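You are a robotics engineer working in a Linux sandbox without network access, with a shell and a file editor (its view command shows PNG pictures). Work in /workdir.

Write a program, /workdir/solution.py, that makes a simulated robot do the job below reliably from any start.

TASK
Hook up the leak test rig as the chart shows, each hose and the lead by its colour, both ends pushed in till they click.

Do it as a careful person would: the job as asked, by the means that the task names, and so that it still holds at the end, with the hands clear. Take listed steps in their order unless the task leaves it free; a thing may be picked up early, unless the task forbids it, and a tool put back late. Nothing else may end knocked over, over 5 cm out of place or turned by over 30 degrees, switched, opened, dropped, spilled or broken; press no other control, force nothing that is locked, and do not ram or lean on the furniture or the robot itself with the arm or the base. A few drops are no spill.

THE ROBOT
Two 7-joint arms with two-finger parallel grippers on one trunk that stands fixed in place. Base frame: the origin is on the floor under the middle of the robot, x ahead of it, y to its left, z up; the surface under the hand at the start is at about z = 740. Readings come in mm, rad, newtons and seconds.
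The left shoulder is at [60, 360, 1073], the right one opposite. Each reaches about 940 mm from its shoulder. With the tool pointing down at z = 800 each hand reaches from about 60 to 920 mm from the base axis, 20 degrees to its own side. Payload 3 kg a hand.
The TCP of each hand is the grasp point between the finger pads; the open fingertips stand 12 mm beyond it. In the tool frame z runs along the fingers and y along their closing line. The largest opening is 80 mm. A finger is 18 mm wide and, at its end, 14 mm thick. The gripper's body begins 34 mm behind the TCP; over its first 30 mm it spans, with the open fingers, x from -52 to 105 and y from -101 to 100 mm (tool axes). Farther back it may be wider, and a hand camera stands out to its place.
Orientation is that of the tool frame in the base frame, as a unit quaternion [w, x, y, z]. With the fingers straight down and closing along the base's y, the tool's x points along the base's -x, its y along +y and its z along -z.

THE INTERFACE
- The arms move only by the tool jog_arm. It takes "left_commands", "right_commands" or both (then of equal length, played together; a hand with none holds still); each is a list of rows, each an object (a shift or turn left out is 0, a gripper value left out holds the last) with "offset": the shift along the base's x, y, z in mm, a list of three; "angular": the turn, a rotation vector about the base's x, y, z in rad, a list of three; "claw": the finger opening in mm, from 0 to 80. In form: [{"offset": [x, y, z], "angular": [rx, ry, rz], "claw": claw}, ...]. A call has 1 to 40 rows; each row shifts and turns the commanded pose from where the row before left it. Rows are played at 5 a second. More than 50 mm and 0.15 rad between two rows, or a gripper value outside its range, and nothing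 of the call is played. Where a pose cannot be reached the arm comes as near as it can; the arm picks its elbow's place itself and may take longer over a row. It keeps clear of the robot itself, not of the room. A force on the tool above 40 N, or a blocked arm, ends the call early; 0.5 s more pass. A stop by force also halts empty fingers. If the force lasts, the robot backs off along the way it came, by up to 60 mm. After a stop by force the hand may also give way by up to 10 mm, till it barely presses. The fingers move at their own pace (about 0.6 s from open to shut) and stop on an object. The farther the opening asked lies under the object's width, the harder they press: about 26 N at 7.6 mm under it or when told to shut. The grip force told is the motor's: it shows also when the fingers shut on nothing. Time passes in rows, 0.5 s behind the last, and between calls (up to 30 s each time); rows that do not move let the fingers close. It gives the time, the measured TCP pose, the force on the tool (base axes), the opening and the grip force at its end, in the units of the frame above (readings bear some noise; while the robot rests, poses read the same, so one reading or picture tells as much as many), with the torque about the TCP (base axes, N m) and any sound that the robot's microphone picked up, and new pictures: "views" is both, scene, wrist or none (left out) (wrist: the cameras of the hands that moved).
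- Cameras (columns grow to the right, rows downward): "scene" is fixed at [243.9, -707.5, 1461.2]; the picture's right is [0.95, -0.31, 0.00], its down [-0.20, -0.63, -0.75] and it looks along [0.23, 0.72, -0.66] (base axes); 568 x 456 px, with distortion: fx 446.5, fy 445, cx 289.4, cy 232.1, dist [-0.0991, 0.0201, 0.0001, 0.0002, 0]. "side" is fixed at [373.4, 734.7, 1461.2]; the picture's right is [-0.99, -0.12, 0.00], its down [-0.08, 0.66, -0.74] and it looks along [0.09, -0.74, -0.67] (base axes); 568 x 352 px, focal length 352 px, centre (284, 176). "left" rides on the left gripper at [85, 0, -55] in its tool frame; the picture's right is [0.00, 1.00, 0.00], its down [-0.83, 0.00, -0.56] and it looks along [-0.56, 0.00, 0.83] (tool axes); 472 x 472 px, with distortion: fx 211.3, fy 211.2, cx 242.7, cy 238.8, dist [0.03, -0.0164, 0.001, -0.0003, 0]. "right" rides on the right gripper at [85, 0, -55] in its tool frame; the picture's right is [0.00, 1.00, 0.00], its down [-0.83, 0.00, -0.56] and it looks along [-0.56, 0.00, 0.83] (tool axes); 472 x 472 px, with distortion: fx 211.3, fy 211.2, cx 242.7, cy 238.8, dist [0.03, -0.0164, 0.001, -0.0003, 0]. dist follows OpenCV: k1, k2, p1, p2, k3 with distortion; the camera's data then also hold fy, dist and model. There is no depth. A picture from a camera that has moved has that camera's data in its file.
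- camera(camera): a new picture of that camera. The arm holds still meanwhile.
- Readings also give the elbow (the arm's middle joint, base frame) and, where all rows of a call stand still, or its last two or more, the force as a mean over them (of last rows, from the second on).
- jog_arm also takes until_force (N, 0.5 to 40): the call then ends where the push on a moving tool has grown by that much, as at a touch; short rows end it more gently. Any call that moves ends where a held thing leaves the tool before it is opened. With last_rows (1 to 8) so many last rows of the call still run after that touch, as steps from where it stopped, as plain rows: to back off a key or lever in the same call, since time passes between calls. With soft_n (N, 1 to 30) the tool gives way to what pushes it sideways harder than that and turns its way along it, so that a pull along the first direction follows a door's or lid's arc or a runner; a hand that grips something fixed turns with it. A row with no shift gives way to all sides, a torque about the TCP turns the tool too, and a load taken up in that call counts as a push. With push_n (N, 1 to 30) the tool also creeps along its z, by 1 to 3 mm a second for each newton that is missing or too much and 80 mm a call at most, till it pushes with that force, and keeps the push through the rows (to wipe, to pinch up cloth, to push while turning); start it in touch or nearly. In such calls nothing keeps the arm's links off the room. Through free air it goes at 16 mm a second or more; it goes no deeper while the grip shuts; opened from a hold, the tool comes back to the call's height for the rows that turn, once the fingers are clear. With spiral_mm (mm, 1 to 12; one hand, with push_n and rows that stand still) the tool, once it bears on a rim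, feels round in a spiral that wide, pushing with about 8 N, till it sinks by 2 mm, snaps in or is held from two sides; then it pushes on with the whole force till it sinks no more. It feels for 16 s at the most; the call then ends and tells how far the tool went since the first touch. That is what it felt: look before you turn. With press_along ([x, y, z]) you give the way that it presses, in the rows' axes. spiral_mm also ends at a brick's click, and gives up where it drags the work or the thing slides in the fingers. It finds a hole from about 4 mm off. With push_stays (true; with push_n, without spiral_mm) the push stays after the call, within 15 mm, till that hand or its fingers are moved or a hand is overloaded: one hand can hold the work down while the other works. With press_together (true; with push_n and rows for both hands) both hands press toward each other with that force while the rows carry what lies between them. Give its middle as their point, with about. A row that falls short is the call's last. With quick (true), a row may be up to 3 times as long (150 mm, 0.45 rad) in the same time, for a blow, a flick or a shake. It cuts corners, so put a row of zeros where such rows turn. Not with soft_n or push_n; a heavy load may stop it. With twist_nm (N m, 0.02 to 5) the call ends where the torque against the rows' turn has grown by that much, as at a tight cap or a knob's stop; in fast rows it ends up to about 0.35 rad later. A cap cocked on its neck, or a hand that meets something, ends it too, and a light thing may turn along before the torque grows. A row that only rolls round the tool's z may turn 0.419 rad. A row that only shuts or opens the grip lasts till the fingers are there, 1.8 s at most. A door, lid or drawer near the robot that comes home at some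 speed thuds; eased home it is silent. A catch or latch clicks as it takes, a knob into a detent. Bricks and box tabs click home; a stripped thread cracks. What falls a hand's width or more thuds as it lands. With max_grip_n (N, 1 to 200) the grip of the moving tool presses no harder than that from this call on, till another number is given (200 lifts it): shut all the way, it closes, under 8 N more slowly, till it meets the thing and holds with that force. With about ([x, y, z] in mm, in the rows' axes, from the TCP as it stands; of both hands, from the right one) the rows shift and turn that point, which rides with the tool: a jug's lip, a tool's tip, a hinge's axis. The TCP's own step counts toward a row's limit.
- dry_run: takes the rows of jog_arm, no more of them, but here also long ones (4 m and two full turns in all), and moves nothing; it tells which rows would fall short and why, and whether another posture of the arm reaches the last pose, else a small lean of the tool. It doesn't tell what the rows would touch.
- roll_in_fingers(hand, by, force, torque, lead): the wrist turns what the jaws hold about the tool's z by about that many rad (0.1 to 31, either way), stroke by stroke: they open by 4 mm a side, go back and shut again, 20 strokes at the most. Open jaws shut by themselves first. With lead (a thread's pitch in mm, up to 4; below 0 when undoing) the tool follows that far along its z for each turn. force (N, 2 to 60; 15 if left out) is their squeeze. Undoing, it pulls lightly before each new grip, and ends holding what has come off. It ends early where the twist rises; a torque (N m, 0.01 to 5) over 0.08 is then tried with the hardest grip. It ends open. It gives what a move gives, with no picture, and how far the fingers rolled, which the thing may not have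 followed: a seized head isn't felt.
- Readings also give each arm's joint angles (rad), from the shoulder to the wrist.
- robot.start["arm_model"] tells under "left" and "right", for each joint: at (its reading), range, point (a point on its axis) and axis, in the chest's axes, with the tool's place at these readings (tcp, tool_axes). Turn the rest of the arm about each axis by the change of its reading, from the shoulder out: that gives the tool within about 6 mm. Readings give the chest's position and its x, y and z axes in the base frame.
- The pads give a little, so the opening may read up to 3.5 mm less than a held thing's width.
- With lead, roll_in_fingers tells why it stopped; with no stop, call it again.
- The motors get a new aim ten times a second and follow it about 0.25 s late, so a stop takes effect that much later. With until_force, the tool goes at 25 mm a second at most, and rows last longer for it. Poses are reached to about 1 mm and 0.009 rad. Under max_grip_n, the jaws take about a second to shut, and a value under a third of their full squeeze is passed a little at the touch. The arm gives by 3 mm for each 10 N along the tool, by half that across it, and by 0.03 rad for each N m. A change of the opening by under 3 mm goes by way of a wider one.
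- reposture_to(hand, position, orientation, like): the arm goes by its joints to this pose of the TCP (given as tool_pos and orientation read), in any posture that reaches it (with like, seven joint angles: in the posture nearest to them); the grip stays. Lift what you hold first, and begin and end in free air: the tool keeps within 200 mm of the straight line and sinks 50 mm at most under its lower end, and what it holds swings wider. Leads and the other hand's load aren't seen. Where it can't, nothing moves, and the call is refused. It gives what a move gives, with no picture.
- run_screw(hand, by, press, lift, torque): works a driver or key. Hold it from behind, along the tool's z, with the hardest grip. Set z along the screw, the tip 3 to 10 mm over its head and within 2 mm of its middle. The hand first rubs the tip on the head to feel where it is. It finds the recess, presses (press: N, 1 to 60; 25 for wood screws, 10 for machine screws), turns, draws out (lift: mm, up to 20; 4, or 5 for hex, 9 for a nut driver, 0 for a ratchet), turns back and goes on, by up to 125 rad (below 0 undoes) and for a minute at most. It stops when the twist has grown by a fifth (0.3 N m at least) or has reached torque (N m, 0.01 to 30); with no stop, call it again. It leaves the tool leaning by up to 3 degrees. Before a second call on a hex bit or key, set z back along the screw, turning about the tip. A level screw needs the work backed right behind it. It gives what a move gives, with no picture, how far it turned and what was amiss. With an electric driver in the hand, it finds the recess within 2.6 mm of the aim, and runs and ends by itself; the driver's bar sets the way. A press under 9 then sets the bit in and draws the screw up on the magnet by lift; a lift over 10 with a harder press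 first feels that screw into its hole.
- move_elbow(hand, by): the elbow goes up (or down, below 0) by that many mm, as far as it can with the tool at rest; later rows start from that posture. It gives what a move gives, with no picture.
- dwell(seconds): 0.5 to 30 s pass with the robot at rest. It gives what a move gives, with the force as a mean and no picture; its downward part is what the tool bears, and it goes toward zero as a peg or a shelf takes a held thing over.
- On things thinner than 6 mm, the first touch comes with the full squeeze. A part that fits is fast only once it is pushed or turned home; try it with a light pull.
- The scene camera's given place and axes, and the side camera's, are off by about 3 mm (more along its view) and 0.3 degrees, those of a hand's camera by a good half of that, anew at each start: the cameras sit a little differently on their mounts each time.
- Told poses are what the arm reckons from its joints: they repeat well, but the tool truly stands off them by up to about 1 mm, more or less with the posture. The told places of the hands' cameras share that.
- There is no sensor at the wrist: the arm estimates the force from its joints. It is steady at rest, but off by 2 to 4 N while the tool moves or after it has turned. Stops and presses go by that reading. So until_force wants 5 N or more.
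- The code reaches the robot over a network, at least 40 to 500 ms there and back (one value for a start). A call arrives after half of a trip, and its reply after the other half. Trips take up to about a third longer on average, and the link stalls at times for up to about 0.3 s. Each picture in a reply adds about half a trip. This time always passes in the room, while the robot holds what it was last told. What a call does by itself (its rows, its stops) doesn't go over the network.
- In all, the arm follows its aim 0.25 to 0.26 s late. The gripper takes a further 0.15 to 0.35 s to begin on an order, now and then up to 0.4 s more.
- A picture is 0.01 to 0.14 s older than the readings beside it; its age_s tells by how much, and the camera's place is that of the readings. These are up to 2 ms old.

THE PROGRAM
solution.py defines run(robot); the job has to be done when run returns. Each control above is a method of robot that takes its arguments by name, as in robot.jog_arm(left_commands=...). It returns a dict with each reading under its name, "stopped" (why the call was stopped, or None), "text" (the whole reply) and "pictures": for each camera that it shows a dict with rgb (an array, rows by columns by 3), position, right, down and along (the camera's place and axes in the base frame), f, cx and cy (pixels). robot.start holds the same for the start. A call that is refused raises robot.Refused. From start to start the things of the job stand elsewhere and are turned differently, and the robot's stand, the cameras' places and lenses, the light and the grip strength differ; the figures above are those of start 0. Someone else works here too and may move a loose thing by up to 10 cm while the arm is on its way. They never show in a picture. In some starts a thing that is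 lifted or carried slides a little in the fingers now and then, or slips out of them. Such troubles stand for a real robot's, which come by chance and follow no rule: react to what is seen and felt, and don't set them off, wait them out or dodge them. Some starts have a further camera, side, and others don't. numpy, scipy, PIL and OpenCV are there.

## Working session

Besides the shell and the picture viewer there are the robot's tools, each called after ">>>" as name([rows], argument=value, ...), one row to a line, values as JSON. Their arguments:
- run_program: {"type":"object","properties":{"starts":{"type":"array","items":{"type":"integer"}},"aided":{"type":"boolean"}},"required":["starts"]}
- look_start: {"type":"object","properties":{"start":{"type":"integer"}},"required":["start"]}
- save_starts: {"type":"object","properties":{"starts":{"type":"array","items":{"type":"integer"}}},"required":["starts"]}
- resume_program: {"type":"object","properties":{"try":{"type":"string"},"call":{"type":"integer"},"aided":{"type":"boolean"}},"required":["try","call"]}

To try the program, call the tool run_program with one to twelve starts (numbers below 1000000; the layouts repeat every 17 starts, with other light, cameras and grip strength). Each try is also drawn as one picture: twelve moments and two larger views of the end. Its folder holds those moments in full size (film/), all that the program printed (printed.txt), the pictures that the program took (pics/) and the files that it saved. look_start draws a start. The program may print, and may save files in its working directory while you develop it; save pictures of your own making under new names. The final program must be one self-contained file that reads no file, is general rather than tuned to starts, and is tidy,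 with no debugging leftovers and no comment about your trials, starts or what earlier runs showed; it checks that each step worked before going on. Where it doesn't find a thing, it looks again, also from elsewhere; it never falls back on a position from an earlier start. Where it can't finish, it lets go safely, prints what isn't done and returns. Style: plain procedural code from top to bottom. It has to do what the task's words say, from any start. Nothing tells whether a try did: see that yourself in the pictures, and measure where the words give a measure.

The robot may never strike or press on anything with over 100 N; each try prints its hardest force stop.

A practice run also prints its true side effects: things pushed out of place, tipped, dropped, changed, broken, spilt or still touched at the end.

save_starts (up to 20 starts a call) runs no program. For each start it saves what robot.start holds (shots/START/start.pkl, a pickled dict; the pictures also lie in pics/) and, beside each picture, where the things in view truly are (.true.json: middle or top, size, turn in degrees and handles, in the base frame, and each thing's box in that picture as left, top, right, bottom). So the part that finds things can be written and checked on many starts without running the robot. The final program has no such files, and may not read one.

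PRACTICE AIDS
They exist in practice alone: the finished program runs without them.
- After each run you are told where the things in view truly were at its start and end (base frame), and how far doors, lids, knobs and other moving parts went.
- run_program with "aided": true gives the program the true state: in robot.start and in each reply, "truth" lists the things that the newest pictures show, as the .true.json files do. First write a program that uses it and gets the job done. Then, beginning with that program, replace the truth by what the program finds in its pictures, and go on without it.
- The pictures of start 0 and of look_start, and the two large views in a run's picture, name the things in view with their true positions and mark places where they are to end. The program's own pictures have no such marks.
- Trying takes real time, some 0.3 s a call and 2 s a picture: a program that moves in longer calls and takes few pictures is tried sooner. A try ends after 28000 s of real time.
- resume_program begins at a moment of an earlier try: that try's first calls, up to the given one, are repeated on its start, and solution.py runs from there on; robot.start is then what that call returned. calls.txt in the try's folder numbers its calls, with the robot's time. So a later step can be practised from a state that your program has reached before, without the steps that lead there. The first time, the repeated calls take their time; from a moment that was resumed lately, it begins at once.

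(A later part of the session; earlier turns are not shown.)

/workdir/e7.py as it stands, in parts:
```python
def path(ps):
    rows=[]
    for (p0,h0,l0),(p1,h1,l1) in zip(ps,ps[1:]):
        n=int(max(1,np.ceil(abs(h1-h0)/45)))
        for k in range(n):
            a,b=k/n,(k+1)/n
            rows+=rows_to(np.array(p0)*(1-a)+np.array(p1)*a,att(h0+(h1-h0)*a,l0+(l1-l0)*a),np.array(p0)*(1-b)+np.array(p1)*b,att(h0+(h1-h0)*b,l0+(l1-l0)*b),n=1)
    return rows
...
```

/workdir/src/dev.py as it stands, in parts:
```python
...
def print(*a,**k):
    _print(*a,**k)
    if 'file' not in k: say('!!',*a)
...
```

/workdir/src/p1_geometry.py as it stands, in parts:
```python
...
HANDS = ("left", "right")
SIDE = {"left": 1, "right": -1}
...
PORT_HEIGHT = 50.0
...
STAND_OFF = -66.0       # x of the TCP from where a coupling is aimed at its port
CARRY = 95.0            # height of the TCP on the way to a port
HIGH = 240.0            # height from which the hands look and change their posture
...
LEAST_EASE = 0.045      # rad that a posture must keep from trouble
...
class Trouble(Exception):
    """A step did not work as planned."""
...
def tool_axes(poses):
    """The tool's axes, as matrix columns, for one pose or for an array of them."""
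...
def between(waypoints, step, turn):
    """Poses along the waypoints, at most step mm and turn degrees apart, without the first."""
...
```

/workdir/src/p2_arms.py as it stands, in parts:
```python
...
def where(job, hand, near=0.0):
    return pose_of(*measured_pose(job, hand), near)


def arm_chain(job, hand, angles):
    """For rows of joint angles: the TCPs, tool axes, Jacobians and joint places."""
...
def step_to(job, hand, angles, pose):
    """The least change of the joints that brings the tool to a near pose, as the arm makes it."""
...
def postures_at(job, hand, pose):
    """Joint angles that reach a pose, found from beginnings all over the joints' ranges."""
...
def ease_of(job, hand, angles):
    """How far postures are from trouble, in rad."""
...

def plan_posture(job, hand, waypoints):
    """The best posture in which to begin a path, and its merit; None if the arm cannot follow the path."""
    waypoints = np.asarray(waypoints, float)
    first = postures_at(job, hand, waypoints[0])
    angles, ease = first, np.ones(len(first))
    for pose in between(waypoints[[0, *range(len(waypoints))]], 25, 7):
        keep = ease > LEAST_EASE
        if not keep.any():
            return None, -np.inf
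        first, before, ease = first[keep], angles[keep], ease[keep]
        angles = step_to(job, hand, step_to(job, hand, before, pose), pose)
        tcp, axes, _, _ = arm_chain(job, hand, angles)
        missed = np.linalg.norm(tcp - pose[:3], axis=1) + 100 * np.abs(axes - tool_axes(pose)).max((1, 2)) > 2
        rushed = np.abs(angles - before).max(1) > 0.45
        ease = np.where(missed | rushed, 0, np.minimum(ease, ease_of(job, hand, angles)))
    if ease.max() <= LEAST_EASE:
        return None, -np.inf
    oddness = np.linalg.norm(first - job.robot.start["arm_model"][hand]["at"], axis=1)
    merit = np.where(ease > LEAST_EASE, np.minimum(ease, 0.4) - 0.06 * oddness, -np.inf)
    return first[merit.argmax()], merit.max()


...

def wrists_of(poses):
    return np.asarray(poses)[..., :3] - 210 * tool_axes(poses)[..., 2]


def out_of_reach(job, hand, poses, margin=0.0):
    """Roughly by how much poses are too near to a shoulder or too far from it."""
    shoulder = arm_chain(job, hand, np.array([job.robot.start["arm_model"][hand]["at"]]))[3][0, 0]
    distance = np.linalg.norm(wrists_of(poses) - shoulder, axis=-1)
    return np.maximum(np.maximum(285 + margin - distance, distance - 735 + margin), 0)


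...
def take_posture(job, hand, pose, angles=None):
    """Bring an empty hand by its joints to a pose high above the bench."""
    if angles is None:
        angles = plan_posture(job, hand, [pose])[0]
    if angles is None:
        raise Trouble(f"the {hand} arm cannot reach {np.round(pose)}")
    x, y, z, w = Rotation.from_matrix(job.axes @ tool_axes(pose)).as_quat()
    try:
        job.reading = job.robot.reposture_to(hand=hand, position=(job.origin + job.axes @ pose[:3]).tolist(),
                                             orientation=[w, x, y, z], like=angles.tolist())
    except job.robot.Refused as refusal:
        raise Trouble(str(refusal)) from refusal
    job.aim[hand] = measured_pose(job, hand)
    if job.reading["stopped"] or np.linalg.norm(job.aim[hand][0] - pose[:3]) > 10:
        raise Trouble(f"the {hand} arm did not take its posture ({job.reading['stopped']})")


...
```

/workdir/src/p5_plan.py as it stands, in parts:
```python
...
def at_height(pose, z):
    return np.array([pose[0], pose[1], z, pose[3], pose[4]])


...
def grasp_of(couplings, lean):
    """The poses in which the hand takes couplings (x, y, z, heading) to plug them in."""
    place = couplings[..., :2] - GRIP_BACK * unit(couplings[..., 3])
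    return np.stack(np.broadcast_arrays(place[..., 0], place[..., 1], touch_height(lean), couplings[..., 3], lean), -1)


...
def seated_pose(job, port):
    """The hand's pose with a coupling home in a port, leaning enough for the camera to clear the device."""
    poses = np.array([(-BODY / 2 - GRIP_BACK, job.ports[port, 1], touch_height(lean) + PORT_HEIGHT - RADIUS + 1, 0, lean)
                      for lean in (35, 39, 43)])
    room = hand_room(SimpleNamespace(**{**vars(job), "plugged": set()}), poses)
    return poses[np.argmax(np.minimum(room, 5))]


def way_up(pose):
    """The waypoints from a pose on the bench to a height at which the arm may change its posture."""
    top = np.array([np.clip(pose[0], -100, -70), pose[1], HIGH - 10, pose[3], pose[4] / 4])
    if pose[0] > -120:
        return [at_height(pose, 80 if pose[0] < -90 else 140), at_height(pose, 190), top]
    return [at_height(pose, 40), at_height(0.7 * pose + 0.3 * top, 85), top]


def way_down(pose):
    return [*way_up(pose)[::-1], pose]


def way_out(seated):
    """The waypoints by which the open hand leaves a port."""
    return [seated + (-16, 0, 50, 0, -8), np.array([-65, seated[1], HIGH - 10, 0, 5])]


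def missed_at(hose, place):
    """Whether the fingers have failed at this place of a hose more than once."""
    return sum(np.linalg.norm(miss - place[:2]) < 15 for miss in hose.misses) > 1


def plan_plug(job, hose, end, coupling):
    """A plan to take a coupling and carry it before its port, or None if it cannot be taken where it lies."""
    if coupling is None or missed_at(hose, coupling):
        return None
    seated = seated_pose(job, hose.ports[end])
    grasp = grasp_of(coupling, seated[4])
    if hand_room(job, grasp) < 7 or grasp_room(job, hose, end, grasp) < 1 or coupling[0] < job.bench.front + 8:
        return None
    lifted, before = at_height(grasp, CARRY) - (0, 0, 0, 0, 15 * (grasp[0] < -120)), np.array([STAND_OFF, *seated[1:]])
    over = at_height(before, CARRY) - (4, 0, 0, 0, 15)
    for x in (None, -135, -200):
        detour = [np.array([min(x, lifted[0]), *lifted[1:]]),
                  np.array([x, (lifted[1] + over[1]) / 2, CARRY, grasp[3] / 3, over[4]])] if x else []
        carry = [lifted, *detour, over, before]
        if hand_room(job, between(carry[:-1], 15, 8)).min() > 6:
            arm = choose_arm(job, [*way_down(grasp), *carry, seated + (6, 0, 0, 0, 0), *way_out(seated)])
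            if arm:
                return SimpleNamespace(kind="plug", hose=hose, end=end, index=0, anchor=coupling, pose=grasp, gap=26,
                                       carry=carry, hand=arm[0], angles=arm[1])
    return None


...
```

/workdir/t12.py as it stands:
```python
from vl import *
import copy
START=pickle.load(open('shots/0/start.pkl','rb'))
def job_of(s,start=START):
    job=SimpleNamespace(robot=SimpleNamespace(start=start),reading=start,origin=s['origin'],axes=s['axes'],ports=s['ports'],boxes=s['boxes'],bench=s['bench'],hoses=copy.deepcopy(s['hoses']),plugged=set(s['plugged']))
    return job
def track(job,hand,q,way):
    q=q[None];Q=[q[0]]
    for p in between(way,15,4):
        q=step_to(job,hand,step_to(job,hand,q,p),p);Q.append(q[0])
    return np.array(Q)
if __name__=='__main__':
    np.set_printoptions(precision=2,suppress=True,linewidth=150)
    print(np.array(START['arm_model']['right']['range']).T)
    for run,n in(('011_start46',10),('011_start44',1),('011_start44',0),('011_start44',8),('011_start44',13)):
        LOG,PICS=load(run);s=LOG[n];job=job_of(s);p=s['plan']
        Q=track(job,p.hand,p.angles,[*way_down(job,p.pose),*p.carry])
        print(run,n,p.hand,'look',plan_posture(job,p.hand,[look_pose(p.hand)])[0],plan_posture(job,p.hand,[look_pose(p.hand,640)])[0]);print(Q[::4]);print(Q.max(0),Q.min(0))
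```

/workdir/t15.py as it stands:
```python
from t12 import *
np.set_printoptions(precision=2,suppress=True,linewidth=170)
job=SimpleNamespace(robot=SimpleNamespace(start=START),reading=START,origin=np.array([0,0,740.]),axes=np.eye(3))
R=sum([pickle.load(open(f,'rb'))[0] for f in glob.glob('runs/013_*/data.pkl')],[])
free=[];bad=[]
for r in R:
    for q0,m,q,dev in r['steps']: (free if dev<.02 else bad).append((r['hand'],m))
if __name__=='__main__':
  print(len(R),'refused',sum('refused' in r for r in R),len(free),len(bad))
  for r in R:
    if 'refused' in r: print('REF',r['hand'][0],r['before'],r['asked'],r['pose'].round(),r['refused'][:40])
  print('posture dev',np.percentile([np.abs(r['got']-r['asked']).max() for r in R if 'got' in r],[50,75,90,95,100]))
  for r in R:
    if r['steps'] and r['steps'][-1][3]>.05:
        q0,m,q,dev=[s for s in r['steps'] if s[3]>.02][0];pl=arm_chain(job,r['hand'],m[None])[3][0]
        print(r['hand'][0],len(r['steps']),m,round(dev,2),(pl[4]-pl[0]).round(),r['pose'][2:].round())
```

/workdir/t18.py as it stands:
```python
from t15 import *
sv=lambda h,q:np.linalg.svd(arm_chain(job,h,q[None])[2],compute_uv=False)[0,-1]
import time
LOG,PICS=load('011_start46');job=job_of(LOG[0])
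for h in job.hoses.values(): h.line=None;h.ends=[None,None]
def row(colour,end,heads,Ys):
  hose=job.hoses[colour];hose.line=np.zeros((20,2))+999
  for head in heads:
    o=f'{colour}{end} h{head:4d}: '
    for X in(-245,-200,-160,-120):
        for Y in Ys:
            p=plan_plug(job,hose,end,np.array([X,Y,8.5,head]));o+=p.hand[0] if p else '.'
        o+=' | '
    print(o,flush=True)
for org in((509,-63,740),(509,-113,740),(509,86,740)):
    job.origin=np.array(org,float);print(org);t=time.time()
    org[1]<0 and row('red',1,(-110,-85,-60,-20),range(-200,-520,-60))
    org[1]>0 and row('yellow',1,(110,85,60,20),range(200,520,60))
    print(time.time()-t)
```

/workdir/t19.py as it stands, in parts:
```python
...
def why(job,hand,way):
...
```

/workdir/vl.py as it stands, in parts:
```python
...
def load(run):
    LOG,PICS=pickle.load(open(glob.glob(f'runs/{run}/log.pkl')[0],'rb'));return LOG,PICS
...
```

```bash
cd /workdir && python - <<'E'
s=open('src/p2_arms.py').read()
a=s.index('def plan_posture');b=s.index('def wrists_of')
s=s[:a]+'''def follow(job, hand, angles, waypoints):
    """Where each posture ends when the tool follows waypoints, and its least ease on the way; below 0 if it fails."""
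    angles, ease = angles.copy(), ease_of(job, hand, angles)
    for pose in between(waypoints, 25, 7):
        alive = ease > LEAST_EASE
        if not alive.any():
            break
        after = step_to(job, hand, step_to(job, hand, angles[alive], pose), pose)
        tcp, axes, _, _ = arm_chain(job, hand, after)
        missed = np.linalg.norm(tcp - pose[:3], axis=1) + 100 * np.abs(axes - tool_axes(pose)).max((1, 2)) > 2
        rushed = np.abs(after - angles[alive]).max(1) > 0.45
        angles[alive], ease[alive] = after, np.minimum(ease[alive], ease_of(job, hand, after)) * ~(missed | rushed)
    return angles, np.where(ease > LEAST_EASE, np.minimum(ease, 0.4), -1)


def oddness(job, hand, angles):
    """A small charge for postures far from the one that the arm began in."""
    return 0.05 * np.linalg.norm(angles - job.robot.start["arm_model"][hand]["at"], axis=-1)


def ways_up(pose):
    """Ways from a pose to a height at which the arm may change its posture: upright, or pointing away from the robot."""
    x = np.clip(pose[0], -100, -70)
    outward = (pose[3] / 2, 33) if abs(pose[3]) < 125 else (pose[3], -28)
    tops = np.array([(x, pose[1], HIGH - 10, pose[3], pose[4] / 4), (x, pose[1], HIGH - 25, *outward)])
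    if pose[2] > PORT_HEIGHT:
        return [[pose + (-16, 0, 50, 0, 0), top] for top in tops]
    if pose[0] > -120:
        return [[at_height(pose, 80 if pose[0] < -90 else 140), at_height(pose, 175), top] for top in tops]
    return [[at_height(pose, 40), at_height(pose, 80) + (0.3 * (x - pose[0]), 0, 0, 0, 0), top] for top in tops]


def plan_arm(job, hand, path):
    """How an arm does best to follow a path: its first posture, and its ways down and up. None if it cannot."""
    first = postures_at(job, hand, path[0])
    last, ease = follow(job, hand, first, path)
    first, last, ease = first[ease > 0], last[ease > 0], ease[ease > 0]
    if not len(first):
        return None
    downs, ups = ways_up(path[0]), ways_up(path[-1])
    tops, down_ease = map(np.array, zip(*[follow(job, hand, first, [path[0], *way]) for way in downs]))
    up_ease = np.array([follow(job, hand, last, [path[-1], *way])[1] for way in ups])
    ease = np.minimum(down_ease, np.minimum(ease, up_ease.max(0)))
    merit = np.where(ease > 0, ease - oddness(job, hand, tops), -np.inf)
    down, best = np.unravel_index(merit.argmax(), merit.shape)
    return SimpleNamespace(hand=hand, angles=tops[down, best], down=downs[down][::-1], up=ups[up_ease[:, best].argmax()],
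                           merit=merit.max()) if ease.max() > 0 else None


def choose_arm(job, path):
    """The plan of the arm that follows a path best, or None if neither can."""
    middle = np.mean(path, 0)[1] + job.origin[1]
    arms = [plan_arm(job, hand, path) for hand in HANDS if out_of_reach(job, hand, path).max() < 40]
    return max(filter(None, arms), key=lambda arm: arm.merit + SIDE[arm.hand] * middle / 1500, default=None)


'''+s[b:]
s=s.replace('''        angles = plan_posture(job, hand, [pose])[0]
    if angles is None:
        raise Trouble(f"the {hand} arm cannot reach {np.round(pose)}")
''','''        angles = postures_at(job, hand, pose)
        angles = angles[np.argmax(np.minimum(ease_of(job, hand, angles), 0.3) - oddness(job, hand, angles))]
''')
s=s.replace("285 + margin - distance","230 + margin - distance")
open('src/p2_arms.py','w').write(s)
s=open('src/p5_plan.py').read()
a=s.index('def way_up');b=s.index('def missed_at')
s=s[:a]+s[b:]
s=s.replace('''[*way_down(grasp), *carry, seated + (6, 0, 0, 0, 0), *way_out(seated)]''','[grasp, *carry, seated + (6, 0, 0, 0, 0)]').replace("carry=carry, hand=arm[0], angles=arm[1])","carry=carry, **vars(arm))")
open('src/p5_plan.py','w').write(s)
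E
python t18.py
```

```text
(509, -63, 740)
red1 h-110: ...... | ...... | ...... | ...... | 
red1 h -85: ...... | ...... | ...... | .....r | 
red1 h -60: ...... | ...... | ...... | ...... | 
red1 h -20: ...... | ...... | ...... | .....r | 
18.57610011100769
(509, -113, 740)
red1 h-110: ...... | ...... | .....r | ....rr | 
red1 h -85: ...... | ...... | .....r | ...rrr | 
red1 h -60: ...... | ...... | .....r | ....rr | 
red1 h -20: ...... | .....r | .....r | ....rr | 
24.4045729637146
(509, 86, 740)
yellow1 h 110: ...... | ...... | ...... | ...... | 
yellow1 h  85: ...... | ...... | ...... | ...... | 
yellow1 h  60: ...... | ...... | ...... | ...... | 
yellow1 h  20: ...... | ...... | ...... | ...... | 
18.771681547164917
```

```bash
cd /workdir && cat > t20.py <<'E'
from t19 import *
def core(job,port,c):
    seated=seated_pose(job,port);grasp=grasp_of(np.array(c),seated[4])
    lifted, before = at_height(grasp, CARRY) - (0, 0, 0, 0, 15 * (grasp[0] < -120)), np.array([STAND_OFF, *seated[1:]])
    over = at_height(before, CARRY) - (4, 0, 0, 0, 15)
    return [grasp,lifted,over,before,seated+(6,0,0,0,0)]
if __name__=='__main__':
  LOG,PICS=load('011_start46');job=job_of(LOG[0])
  for c in((-160,-380,8,-60),(-160,-500,8,-60)):
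    w=core(job,9,c);why(job,'right',w)
  job.origin=np.array((509,86,740.))
  w=core(job,0,(-160,440,8,70));why(job,'left',w)
  why(job,'left',w[-2:][::-1])
E
python t20.py | cut -c1-170
```

```text
[-164. -374.   15.  -60.   35.] 50 {'fold': 112, 'low': 17, 'inw': 26} 
[-164. -374.   35.  -60.   31.] 32 {'fold': 18} 
[-164. -374.   55.  -60.   28.] 26 {'fold': 6} [-2.38 -0.18  2.15  2.85 -2.14  0.24 -0.17]
[-122. -347.   95.  -33.   20.] 18 {'sing': 8} [ 0.96  0.21 -1.17  2.66 -2.56 -0.09 -0.15]
[-112. -341.   95.  -27.   20.] 17 {'sing': 1} [-2.35 -0.18  2.19  2.62 -2.69 -0.09 -0.11]
[ -80. -321.   95.   -7.   20.] 8 {'miss': 9} [-2.86 -0.22  2.86  2.52 -2.86 -0.06 -0.14]
OK 8
[-164. -494.   15.  -60.   35.] 87 {'fold': 49, 'low': 25, 'inw': 20} 
[-164. -494.   95.  -60.   20.] 58 {'fold': 2, 'sing': 8, 'miss': 21, 'rush': 9} 
[-153. -474.   95.  -53.   20.] 55 {'fold': 2, 'sing': 1} 
[-143. -454.   95.  -47.   20.] 54 {'sing': 1} 
[-122. -414.   95.  -33.   20.] 53 {'sing': 1} 
[-101. -374.   95.  -20.   20.] 52 {'sing': 1, 'miss': 1} 
[ -69. -314.   83.    0.   25.] 32 {'miss': 20, 'rush': 7} 
OK 32
[-162.  433.   15.   70.   43.] 57 {'fold': 89, 'low': 23, 'inw': 21} 
[-162.  433.   35.   70.   39.] 53 {'fold': 4} 
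[-162.  433.   55.   70.   36.] 47 {'fold': 6} 
[-162.  433.   75.   70.   32.] 29 {'fold': 17, 'sing': 1} [ 0.11  0.07 -0.62  2.83 -2.05  0.36 -0.4 ]
[-162.  433.   95.   70.   28.] 24 {'fold': 5, 'miss': 4, 'rush': 2} [ 0.7  -0.15 -1.3   2.89 -1.85  0.43 -0.76]
[-144.  410.   95.   56.   28.] 21 {'sing': 3} [ 1.02  0.19 -1.46  2.76 -2.28  0.09 -0.3 ]
[-135.  398.   95.   49.   28.] 20 {'sing': 1} [ 0.96  0.17 -1.35  2.73 -2.41  0.09 -0.25]
[-125.  386.   95.   42.   28.] 17 {'sing': 3} [ 0.91  0.19 -1.23  2.69 -2.63  0.07 -0.06]
[-116.  374.   95.   35.   28.] 16 {'sing': 1} [ 0.86  0.18 -1.11  2.66 -2.83  0.06  0.08]
[-98. 350.  95.  21.  28.] 0 {'miss': 3, 'rush': 16} [ 0.16  0.1  -0.4   2.64 -2.86  0.08 -0.15]
[-15. 314.  58.   0.  43.] 58 {'low': 22, 'inw': 8} 
OK 58
```

```bash
cd /workdir && cat > t21.py <<'E'
from t19 import *
def core(job,port,c,lean,d1,d2,so=-66):
    seated=seated_pose(job,port);seated[4]=lean;grasp=grasp_of(np.array(c),seated[4])
    lifted, before = at_height(grasp, CARRY) - (0, 0, 0, 0, d1), np.array([so, *seated[1:]])
    over = at_height(before, CARRY) - (4, 0, 0, 0, d2)
    return [grasp,lifted,over,before,seated+(6,0,0,0,0)]
def stat(job,hand,path):
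    first = postures_at(job, hand, path[0])
    last, ease = follow(job, hand, first, path)
    first, last, ease = first[ease > 0], last[ease > 0], ease[ease > 0]
    if not len(first): return '.'
    d=np.array([follow(job, hand, first, [path[0], *way])[1] for way in ways_up(path[0])]).max(0)>0
    u=np.array([follow(job, hand, last, [path[-1], *way])[1] for way in ways_up(path[-1])]).max(0)>0
    return '#' if (d&u).any() else 'u' if d.any() else 'd' if u.any() else 'x'
if __name__=='__main__':
  LOG,PICS=load('011_start46');job=job_of(LOG[0])
  for org,port,hand,s,V in(((509,-63,740),9,'right',-1,[(35,0,0,-66),(20,0,0,-66),(20,0,0,-52),(20,10,10,-52)]),((509,86,740),0,'left',1,[(43,0,0,-66),(43,0,0,-52),(43,20,20,-52),(43,35,35,-52)])):
    job.origin=np.array(org,float)
    for v in V:
      o=f'{port} {v}: '
      for head in(85,55):
        for X in(-200,-160,-120):
            o+=''.join(stat(job,hand,core(job,port,(X,s*Y,8,s*head),*v)) for Y in(260,320,380,440,500))+' '
        o+='| '
      print(o,flush=True)
E
python t21.py | cut -c1-170
```

```text
9 (35, 0, 0, -66): ..... ....x ...xu | ..... ....u ..xux | 
9 (20, 0, 0, -66): uuuuu uuuuu uuu## | .u.xx uuuxd uuu## | 
9 (20, 0, 0, -52): uuuuu uuuuu #uu## | uu.xx uuuxd uuu## | 
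9 (20, 10, 10, -52): uuuuu uuuu# ##### | uu... uuuux uuuu# | 
0 (43, 0, 0, -66): ..... ..... ....u | ..... ..... ....x | 
0 (43, 0, 0, -52): ..... ..... ...uu | ..... ..... ....x | 
0 (43, 20, 20, -52): ..... ....u u.u## | ..... ....x ...xu | 
0 (43, 35, 35, -52): ..... ....# ##### | ..... ..... ...xu | 
```

```bash
cd /workdir && cat > t22.py <<'E'
from t21 import *
LOG,PICS=load('011_start46');job=job_of(LOG[0])
for org,port,hand,s,V in(((509,-63,740),9,'right',-1,[(20,0,0,-52),(20,10,10,-52)]),((509,86,740),0,'left',1,[(43,20,20,-52),(43,35,35,-52)])):
    job.origin=np.array(org,float)
    L=[]
    for v in V:
        for c in((-200,380,85),(-160,380,85),(-160,500,85),(-120,440,55),(-120,440,85),(-120,500,55)):
            path=core(job,port,(c[0],s*c[1],8,s*c[2]),*v);last,e=follow(job,hand,postures_at(job,hand,path[0]),path);L.append(last[e>0])
    L=np.vstack(L);L=L[np.unique((L/.3).round(),axis=0,return_index=True)[1]];L=L[np.argsort(L[:,6])];print(L[::max(1,len(L)//8)]);p=path[-1]
    for x in(-70,-20):
      for dy in(0,-130,130):
        o=f'x{x} dy{dy:4d} '
        for h,l in((0,5),(0,33),(0,50),(60,15),(-60,15)):
            e=follow(job,hand,L,[p,p+(-16,0,50,0,0),(x,p[1]+dy,215,h,l)])[1];o+=f' h{h}l{l}:{(e>0).mean():.2f}'
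        print(o)
E
python t22.py | cut -c1-170
```

```text
[[-0.19  0.34  0.18  2.76  0.17 -0.31 -3.34]
 [ 1.55 -1.05 -1.93  2.59 -1.97  0.77 -1.98]
 [ 1.72 -0.76 -2.06  2.56 -1.92  0.5  -1.84]
 [ 1.88 -0.61 -2.19  2.54 -1.92  0.35 -1.75]
 [ 2.21 -0.45 -2.5   2.49 -1.96  0.15 -1.58]
 [-0.24  0.39  0.05  2.34 -2.48 -0.08 -0.85]
 [ 0.08  0.39  0.03  2.35  2.45 -0.08  0.79]
 [-2.39 -0.42  2.58  2.49  1.97  0.14  1.46]
 [ 0.96  0.48 -0.75  2.51  1.93  0.23  1.56]]
x-70 dy   0  h0l5:0.31 h0l33:0.00 h0l50:0.00 h60l15:0.31 h-60l15:0.29
x-70 dy-130  h0l5:0.31 h0l33:0.00 h0l50:0.45 h60l15:0.00 h-60l15:0.29
x-70 dy 130  h0l5:0.31 h0l33:0.00 h0l50:0.00 h60l15:0.31 h-60l15:0.29
x-20 dy   0  h0l5:0.31 h0l33:0.27 h0l50:0.22 h60l15:0.33 h-60l15:0.29
x-20 dy-130  h0l5:0.33 h0l33:0.31 h0l50:0.61 h60l15:0.02 h-60l15:0.29
x-20 dy 130  h0l5:0.31 h0l33:0.29 h0l50:0.31 h60l15:0.33 h-60l15:0.31
[[-1.82  1.3   1.12  2.65 -2.67  0.75 -1.79]
 [ 1.33 -1.3  -2.02  2.65 -2.67  0.75 -1.79]
 [ 1.33 -1.28 -2.02  2.65 -2.68  0.74 -1.77]
 [ 1.35 -1.25 -2.02  2.65 -2.68  0.73 -1.73]
 [-1.75  1.18  1.13  2.64 -2.69  0.7  -1.66]
 [ 1.45 -1.07 -2.02  2.62 -2.72  0.64 -1.52]
 [-1.68  1.06  1.12  2.62 -2.72  0.64 -1.51]
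 [-1.66  1.03  1.12  2.62 -2.73  0.62 -1.46]
 [-1.63  0.98  1.11  2.61 -2.74  0.61 -1.41]
 [ 1.53 -0.95 -2.03  2.61 -2.75  0.59 -1.36]
 [ 1.55 -0.92 -2.04  2.6  -2.76  0.58 -1.33]
 [-1.58  0.9   1.1   2.6  -2.77  0.57 -1.29]]
x-70 dy   0  h0l5:0.42 h0l33:0.00 h0l50:0.00 h60l15:0.58 h-60l15:0.17
x-70 dy-130  h0l5:0.67 h0l33:0.00 h0l50:0.00 h60l15:0.58 h-60l15:0.25
x-70 dy 130  h0l5:0.42 h0l33:0.42 h0l50:1.00 h60l15:1.00 h-60l15:0.00
x-20 dy   0  h0l5:0.42 h0l33:0.67 h0l50:0.92 h60l15:1.00 h-60l15:0.25
x-20 dy-130  h0l5:0.67 h0l33:1.00 h0l50:0.42 h60l15:1.00 h-60l15:0.42
x-20 dy 130  h0l5:0.42 h0l33:0.58 h0l50:1.00 h60l15:1.00 h-60l15:0.00
```

```bash
cd /workdir && wc -l src/*.py && cat build.py && cat src/p1_geometry.py
```

```text
   48 src/dev.py
   19 src/dev_collect.py
  176 src/p1_geometry.py
  236 src/p2_arms.py
  130 src/p3_rig.py
  185 src/p4_hoses.py
  278 src/p5_plan.py
  190 src/p6_act.py
 1262 total
import glob,sys
s=''.join(open(f).read() for f in sorted(glob.glob('src/p[0-9]*.py')))
if len(sys.argv)>1: s+=open('src/dev.py').read().replace('%LIMIT%',sys.argv[1])
compile(s,'x','exec');open('solution.py','w').write(s)
"""Hook up the leak test rig as its chart shows.

The hand cameras find the ports and read the chart. The hoses are drawn apart to
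their own sides, and then each end is picked up and pushed in till it clicks.

Lengths are in mm, angles in degrees. All work is done in the rig's frame: x into
the devices and zero at their fronts, y to the left along the row of ports and zero
at its middle, z up from the bench. A pose is (x, y, z, heading, lean): the hand's
camera lies toward the heading, and the fingers lean toward it.
"""
from collections import Counter
from itertools import groupby, product
from types import SimpleNamespace

import cv2
import numpy as np
from scipy import ndimage
from scipy.sparse import coo_matrix
from scipy.sparse.csgraph import dijkstra
from scipy.spatial.transform import Rotation

HANDS = ("left", "right")
SIDE = {"left": 1, "right": -1}
COLOURS = ("yellow", "red", "blue", "green", "black")
HUES = np.array([(0.32, 0.16, -0.48), (0.41, -0.19, -0.21), (-0.36, -0.06, 0.42), (-0.19, 0.26, -0.07)])

BENCH_HEIGHT = 740.0    # in the base frame, roughly
PORTS = 10
PORT_HEIGHT = 50.0
RADIUS = 7.5            # of a coupling's body
BODY = 28.0             # length of a coupling's body
FERRULE = 10.0
PIN = {"yellow": 16.0, "red": 16.0, "blue": 16.0, "green": 16.0, "black": 11.0}
HOSE = 440.0            # length between the ferrules
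GRIP_BACK = 7.0         # of the TCP behind the middle of a coupling's body
STAND_OFF = -66.0       # x of the TCP from where a coupling is aimed at its port
CARRY = 95.0            # height of the TCP on the way to a port
HIGH = 240.0            # height from which the hands look and change their posture
CELL = 2.0              # of the bench map
LINK = 10.0             # between the points of a hose's line
LEAST_EASE = 0.045      # rad that a posture must keep from trouble
SURE = 0.55             # the least score of a coupling in a picture


class Trouble(Exception):
    """A step did not work as planned."""


# ---------------------------------------------------------------- geometry

def unit(heading):
    """The level direction of a heading."""
    angle = np.radians(heading)
    return np.stack([np.cos(angle), np.sin(angle)], -1)


def heading_of(vector):
    return np.degrees(np.arctan2(vector[..., 1], vector[..., 0]))


def wrap(angle):
    return (angle + 180) % 360 - 180


def tool_axes(poses):
    """The tool's axes, as matrix columns, for one pose or for an array of them."""
    poses = np.asarray(poses, float)
    heading, lean = np.radians(poses[..., 3]), np.radians(poses[..., 4])
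    c, s, cl, sl = np.cos(heading), np.sin(heading), np.cos(lean), np.sin(lean)
    return np.stack([np.stack([c * cl, s * cl, sl], -1),
                     np.stack([s, -c, 0 * c], -1),
                     np.stack([c * sl, s * sl, -cl], -1)], -1)


def between(waypoints, step, turn):
    """Poses along the waypoints, at most step mm and turn degrees apart, without the first."""
    waypoints = np.asarray(waypoints, float)
    poses = []
    for start, end in zip(waypoints, waypoints[1:]):
        change = end - start
        count = max(1, int(np.ceil(max(np.linalg.norm(change[:3]) / step, np.hypot(*change[3:]) / turn))))
        poses += [start + change * k / count for k in range(1, count + 1)]
    return np.array(poses)


def grid(*ranges):
    return np.stack(np.meshgrid(*ranges, indexing="ij"), -1)


# ---------------------------------------------------------------- pictures

def take_picture(job, hand):
    """A picture from a hand's camera, with the camera's place in the rig's frame."""
    data = job.robot.camera(camera=hand)["pictures"][hand]
    return SimpleNamespace(
        rgb=np.asarray(data["rgb"], np.float32),
        place=(np.asarray(data["position"]) - job.origin) @ job.axes,
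        axes=np.array([data["right"], data["down"], data["along"]]) @ job.axes,
        focal=np.array([data["f"], data.get("fy", data["f"])]),
        centre=np.array([data["cx"], data["cy"]]),
        dist=np.asarray(data.get("dist", np.zeros(5)), float),
        tool=measured_pose(job, hand), gap=job.reading[hand + "_finger_gap"])


def project(picture, points):
    """The pixels at which points show; far outside the picture for those out of view."""
    local = (np.asarray(points, float) - picture.place) @ picture.axes.T
    depth = np.maximum(local[..., 2], 1e-3)
    x, y = local[..., 0] / depth, local[..., 1] / depth
    k1, k2, p1, p2, k3 = picture.dist
    r2 = np.minimum(x * x + y * y, 3.0)
    gain = 1 + r2 * (k1 + r2 * (k2 + r2 * k3))
    bent = np.stack([x * gain + 2 * p1 * x * y + p2 * (r2 + 2 * x * x),
                     y * gain + p1 * (r2 + 2 * y * y) + 2 * p2 * x * y], -1)
    return np.clip(bent * picture.focal + picture.centre, -3000, 3000)


def sample(image, pixels):
    """The image's values at an array of pixels; zero outside it."""
    flat = pixels.reshape(-1, 2).astype(np.float32)
    count = len(flat)
    flat = np.vstack([flat, np.zeros((-count % 1000, 2), np.float32)]).reshape(-1, 1000, 2)
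    values = cv2.remap(image, flat, None, cv2.INTER_LINEAR, borderMode=cv2.BORDER_CONSTANT)
    return values.reshape(-1, *image.shape[2:])[:count].reshape(*pixels.shape[:-1], *image.shape[2:])


def box_points(xs, ys, zs, spacing):
    """Points along the edges of a box."""
    lines = [np.linspace(low, high, int(np.ceil(abs(high - low) / spacing)) + 1) for low, high in (xs, ys, zs)]
    edges = grid(lines[0], ys, zs), grid(xs, lines[1], zs), grid(xs, ys, lines[2])
    return np.unique(np.vstack([edge.reshape(-1, 3) for edge in edges]), axis=0)


def open_view(picture):
    """1 where the picture shows the room, 0 where the hand itself is in the way."""
    view = np.ones(picture.rgb.shape[:2], np.float32)
    parts = [box_points((-30, 30), (-101, 101), (-34, -45), 10)]
    for sign in (1, -1):
        inner = picture.gap / 2 - 1.5
        parts.append(box_points((-11, 11), (sign * inner, sign * (inner + 17)), (14, -9), 10))
        parts.append(np.vstack([parts[-1][parts[-1][:, 2] < -8],
                                box_points((-13, 13), (sign * (inner + 2), sign * (inner + 31)), (-28, -40), 10)]))
    tcp, axes = picture.tool
    for part in parts:
        hull = cv2.convexHull(project(picture, tcp + part @ axes.T).round().astype(np.int32))
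        cv2.fillConvexPoly(view, hull, 0)
    view[:2], view[-2:], view[:, :2], view[:, -2:] = 0, 0, 0, 0
    return cv2.erode(view, np.ones((5, 5)))


def find_tints(picture, window):
    """How much each pixel has of each hose colour, against its surroundings, and last whether it is in view."""
    view, rgb = open_view(picture), picture.rgb + 1
    balanced = rgb / np.median((rgb / rgb.mean(2, keepdims=True))[view > 0], 0)
    ratio = balanced / (cv2.medianBlur(np.minimum(balanced.mean(2), 255).astype(np.uint8), window)[..., None] + 1.0)
    level = ratio.mean(2, keepdims=True)
    chroma = ratio - level
    size, full = np.linalg.norm(chroma, axis=2, keepdims=True) + 1e-6, np.linalg.norm(HUES, axis=1)
    likeness = chroma @ HUES.T / size / full
    coloured = size / full * np.clip((likeness - 0.85) / 0.08, 0, 1)
    black = (0.8 - level) / 0.45 * np.clip((0.3 - size / level) / 0.12, 0, 1)
    tints = np.clip(np.dstack([coloured, black, np.ones_like(level)]), 0, 1)
    picture.tints = (tints * view[..., None]).astype(np.float32)
    return picture


def tints_at(picture, points, channels):
    return sample(np.ascontiguousarray(picture.tints[..., channels]), project(picture, points))


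def peaks(score, spacing, least):
    """Indices of the local maxima of a map that exceed least, best first."""
    found = np.argwhere((score == ndimage.maximum_filter(score, spacing)) & (score > least))
    return found[np.argsort(-score[tuple(found.T)])]
```

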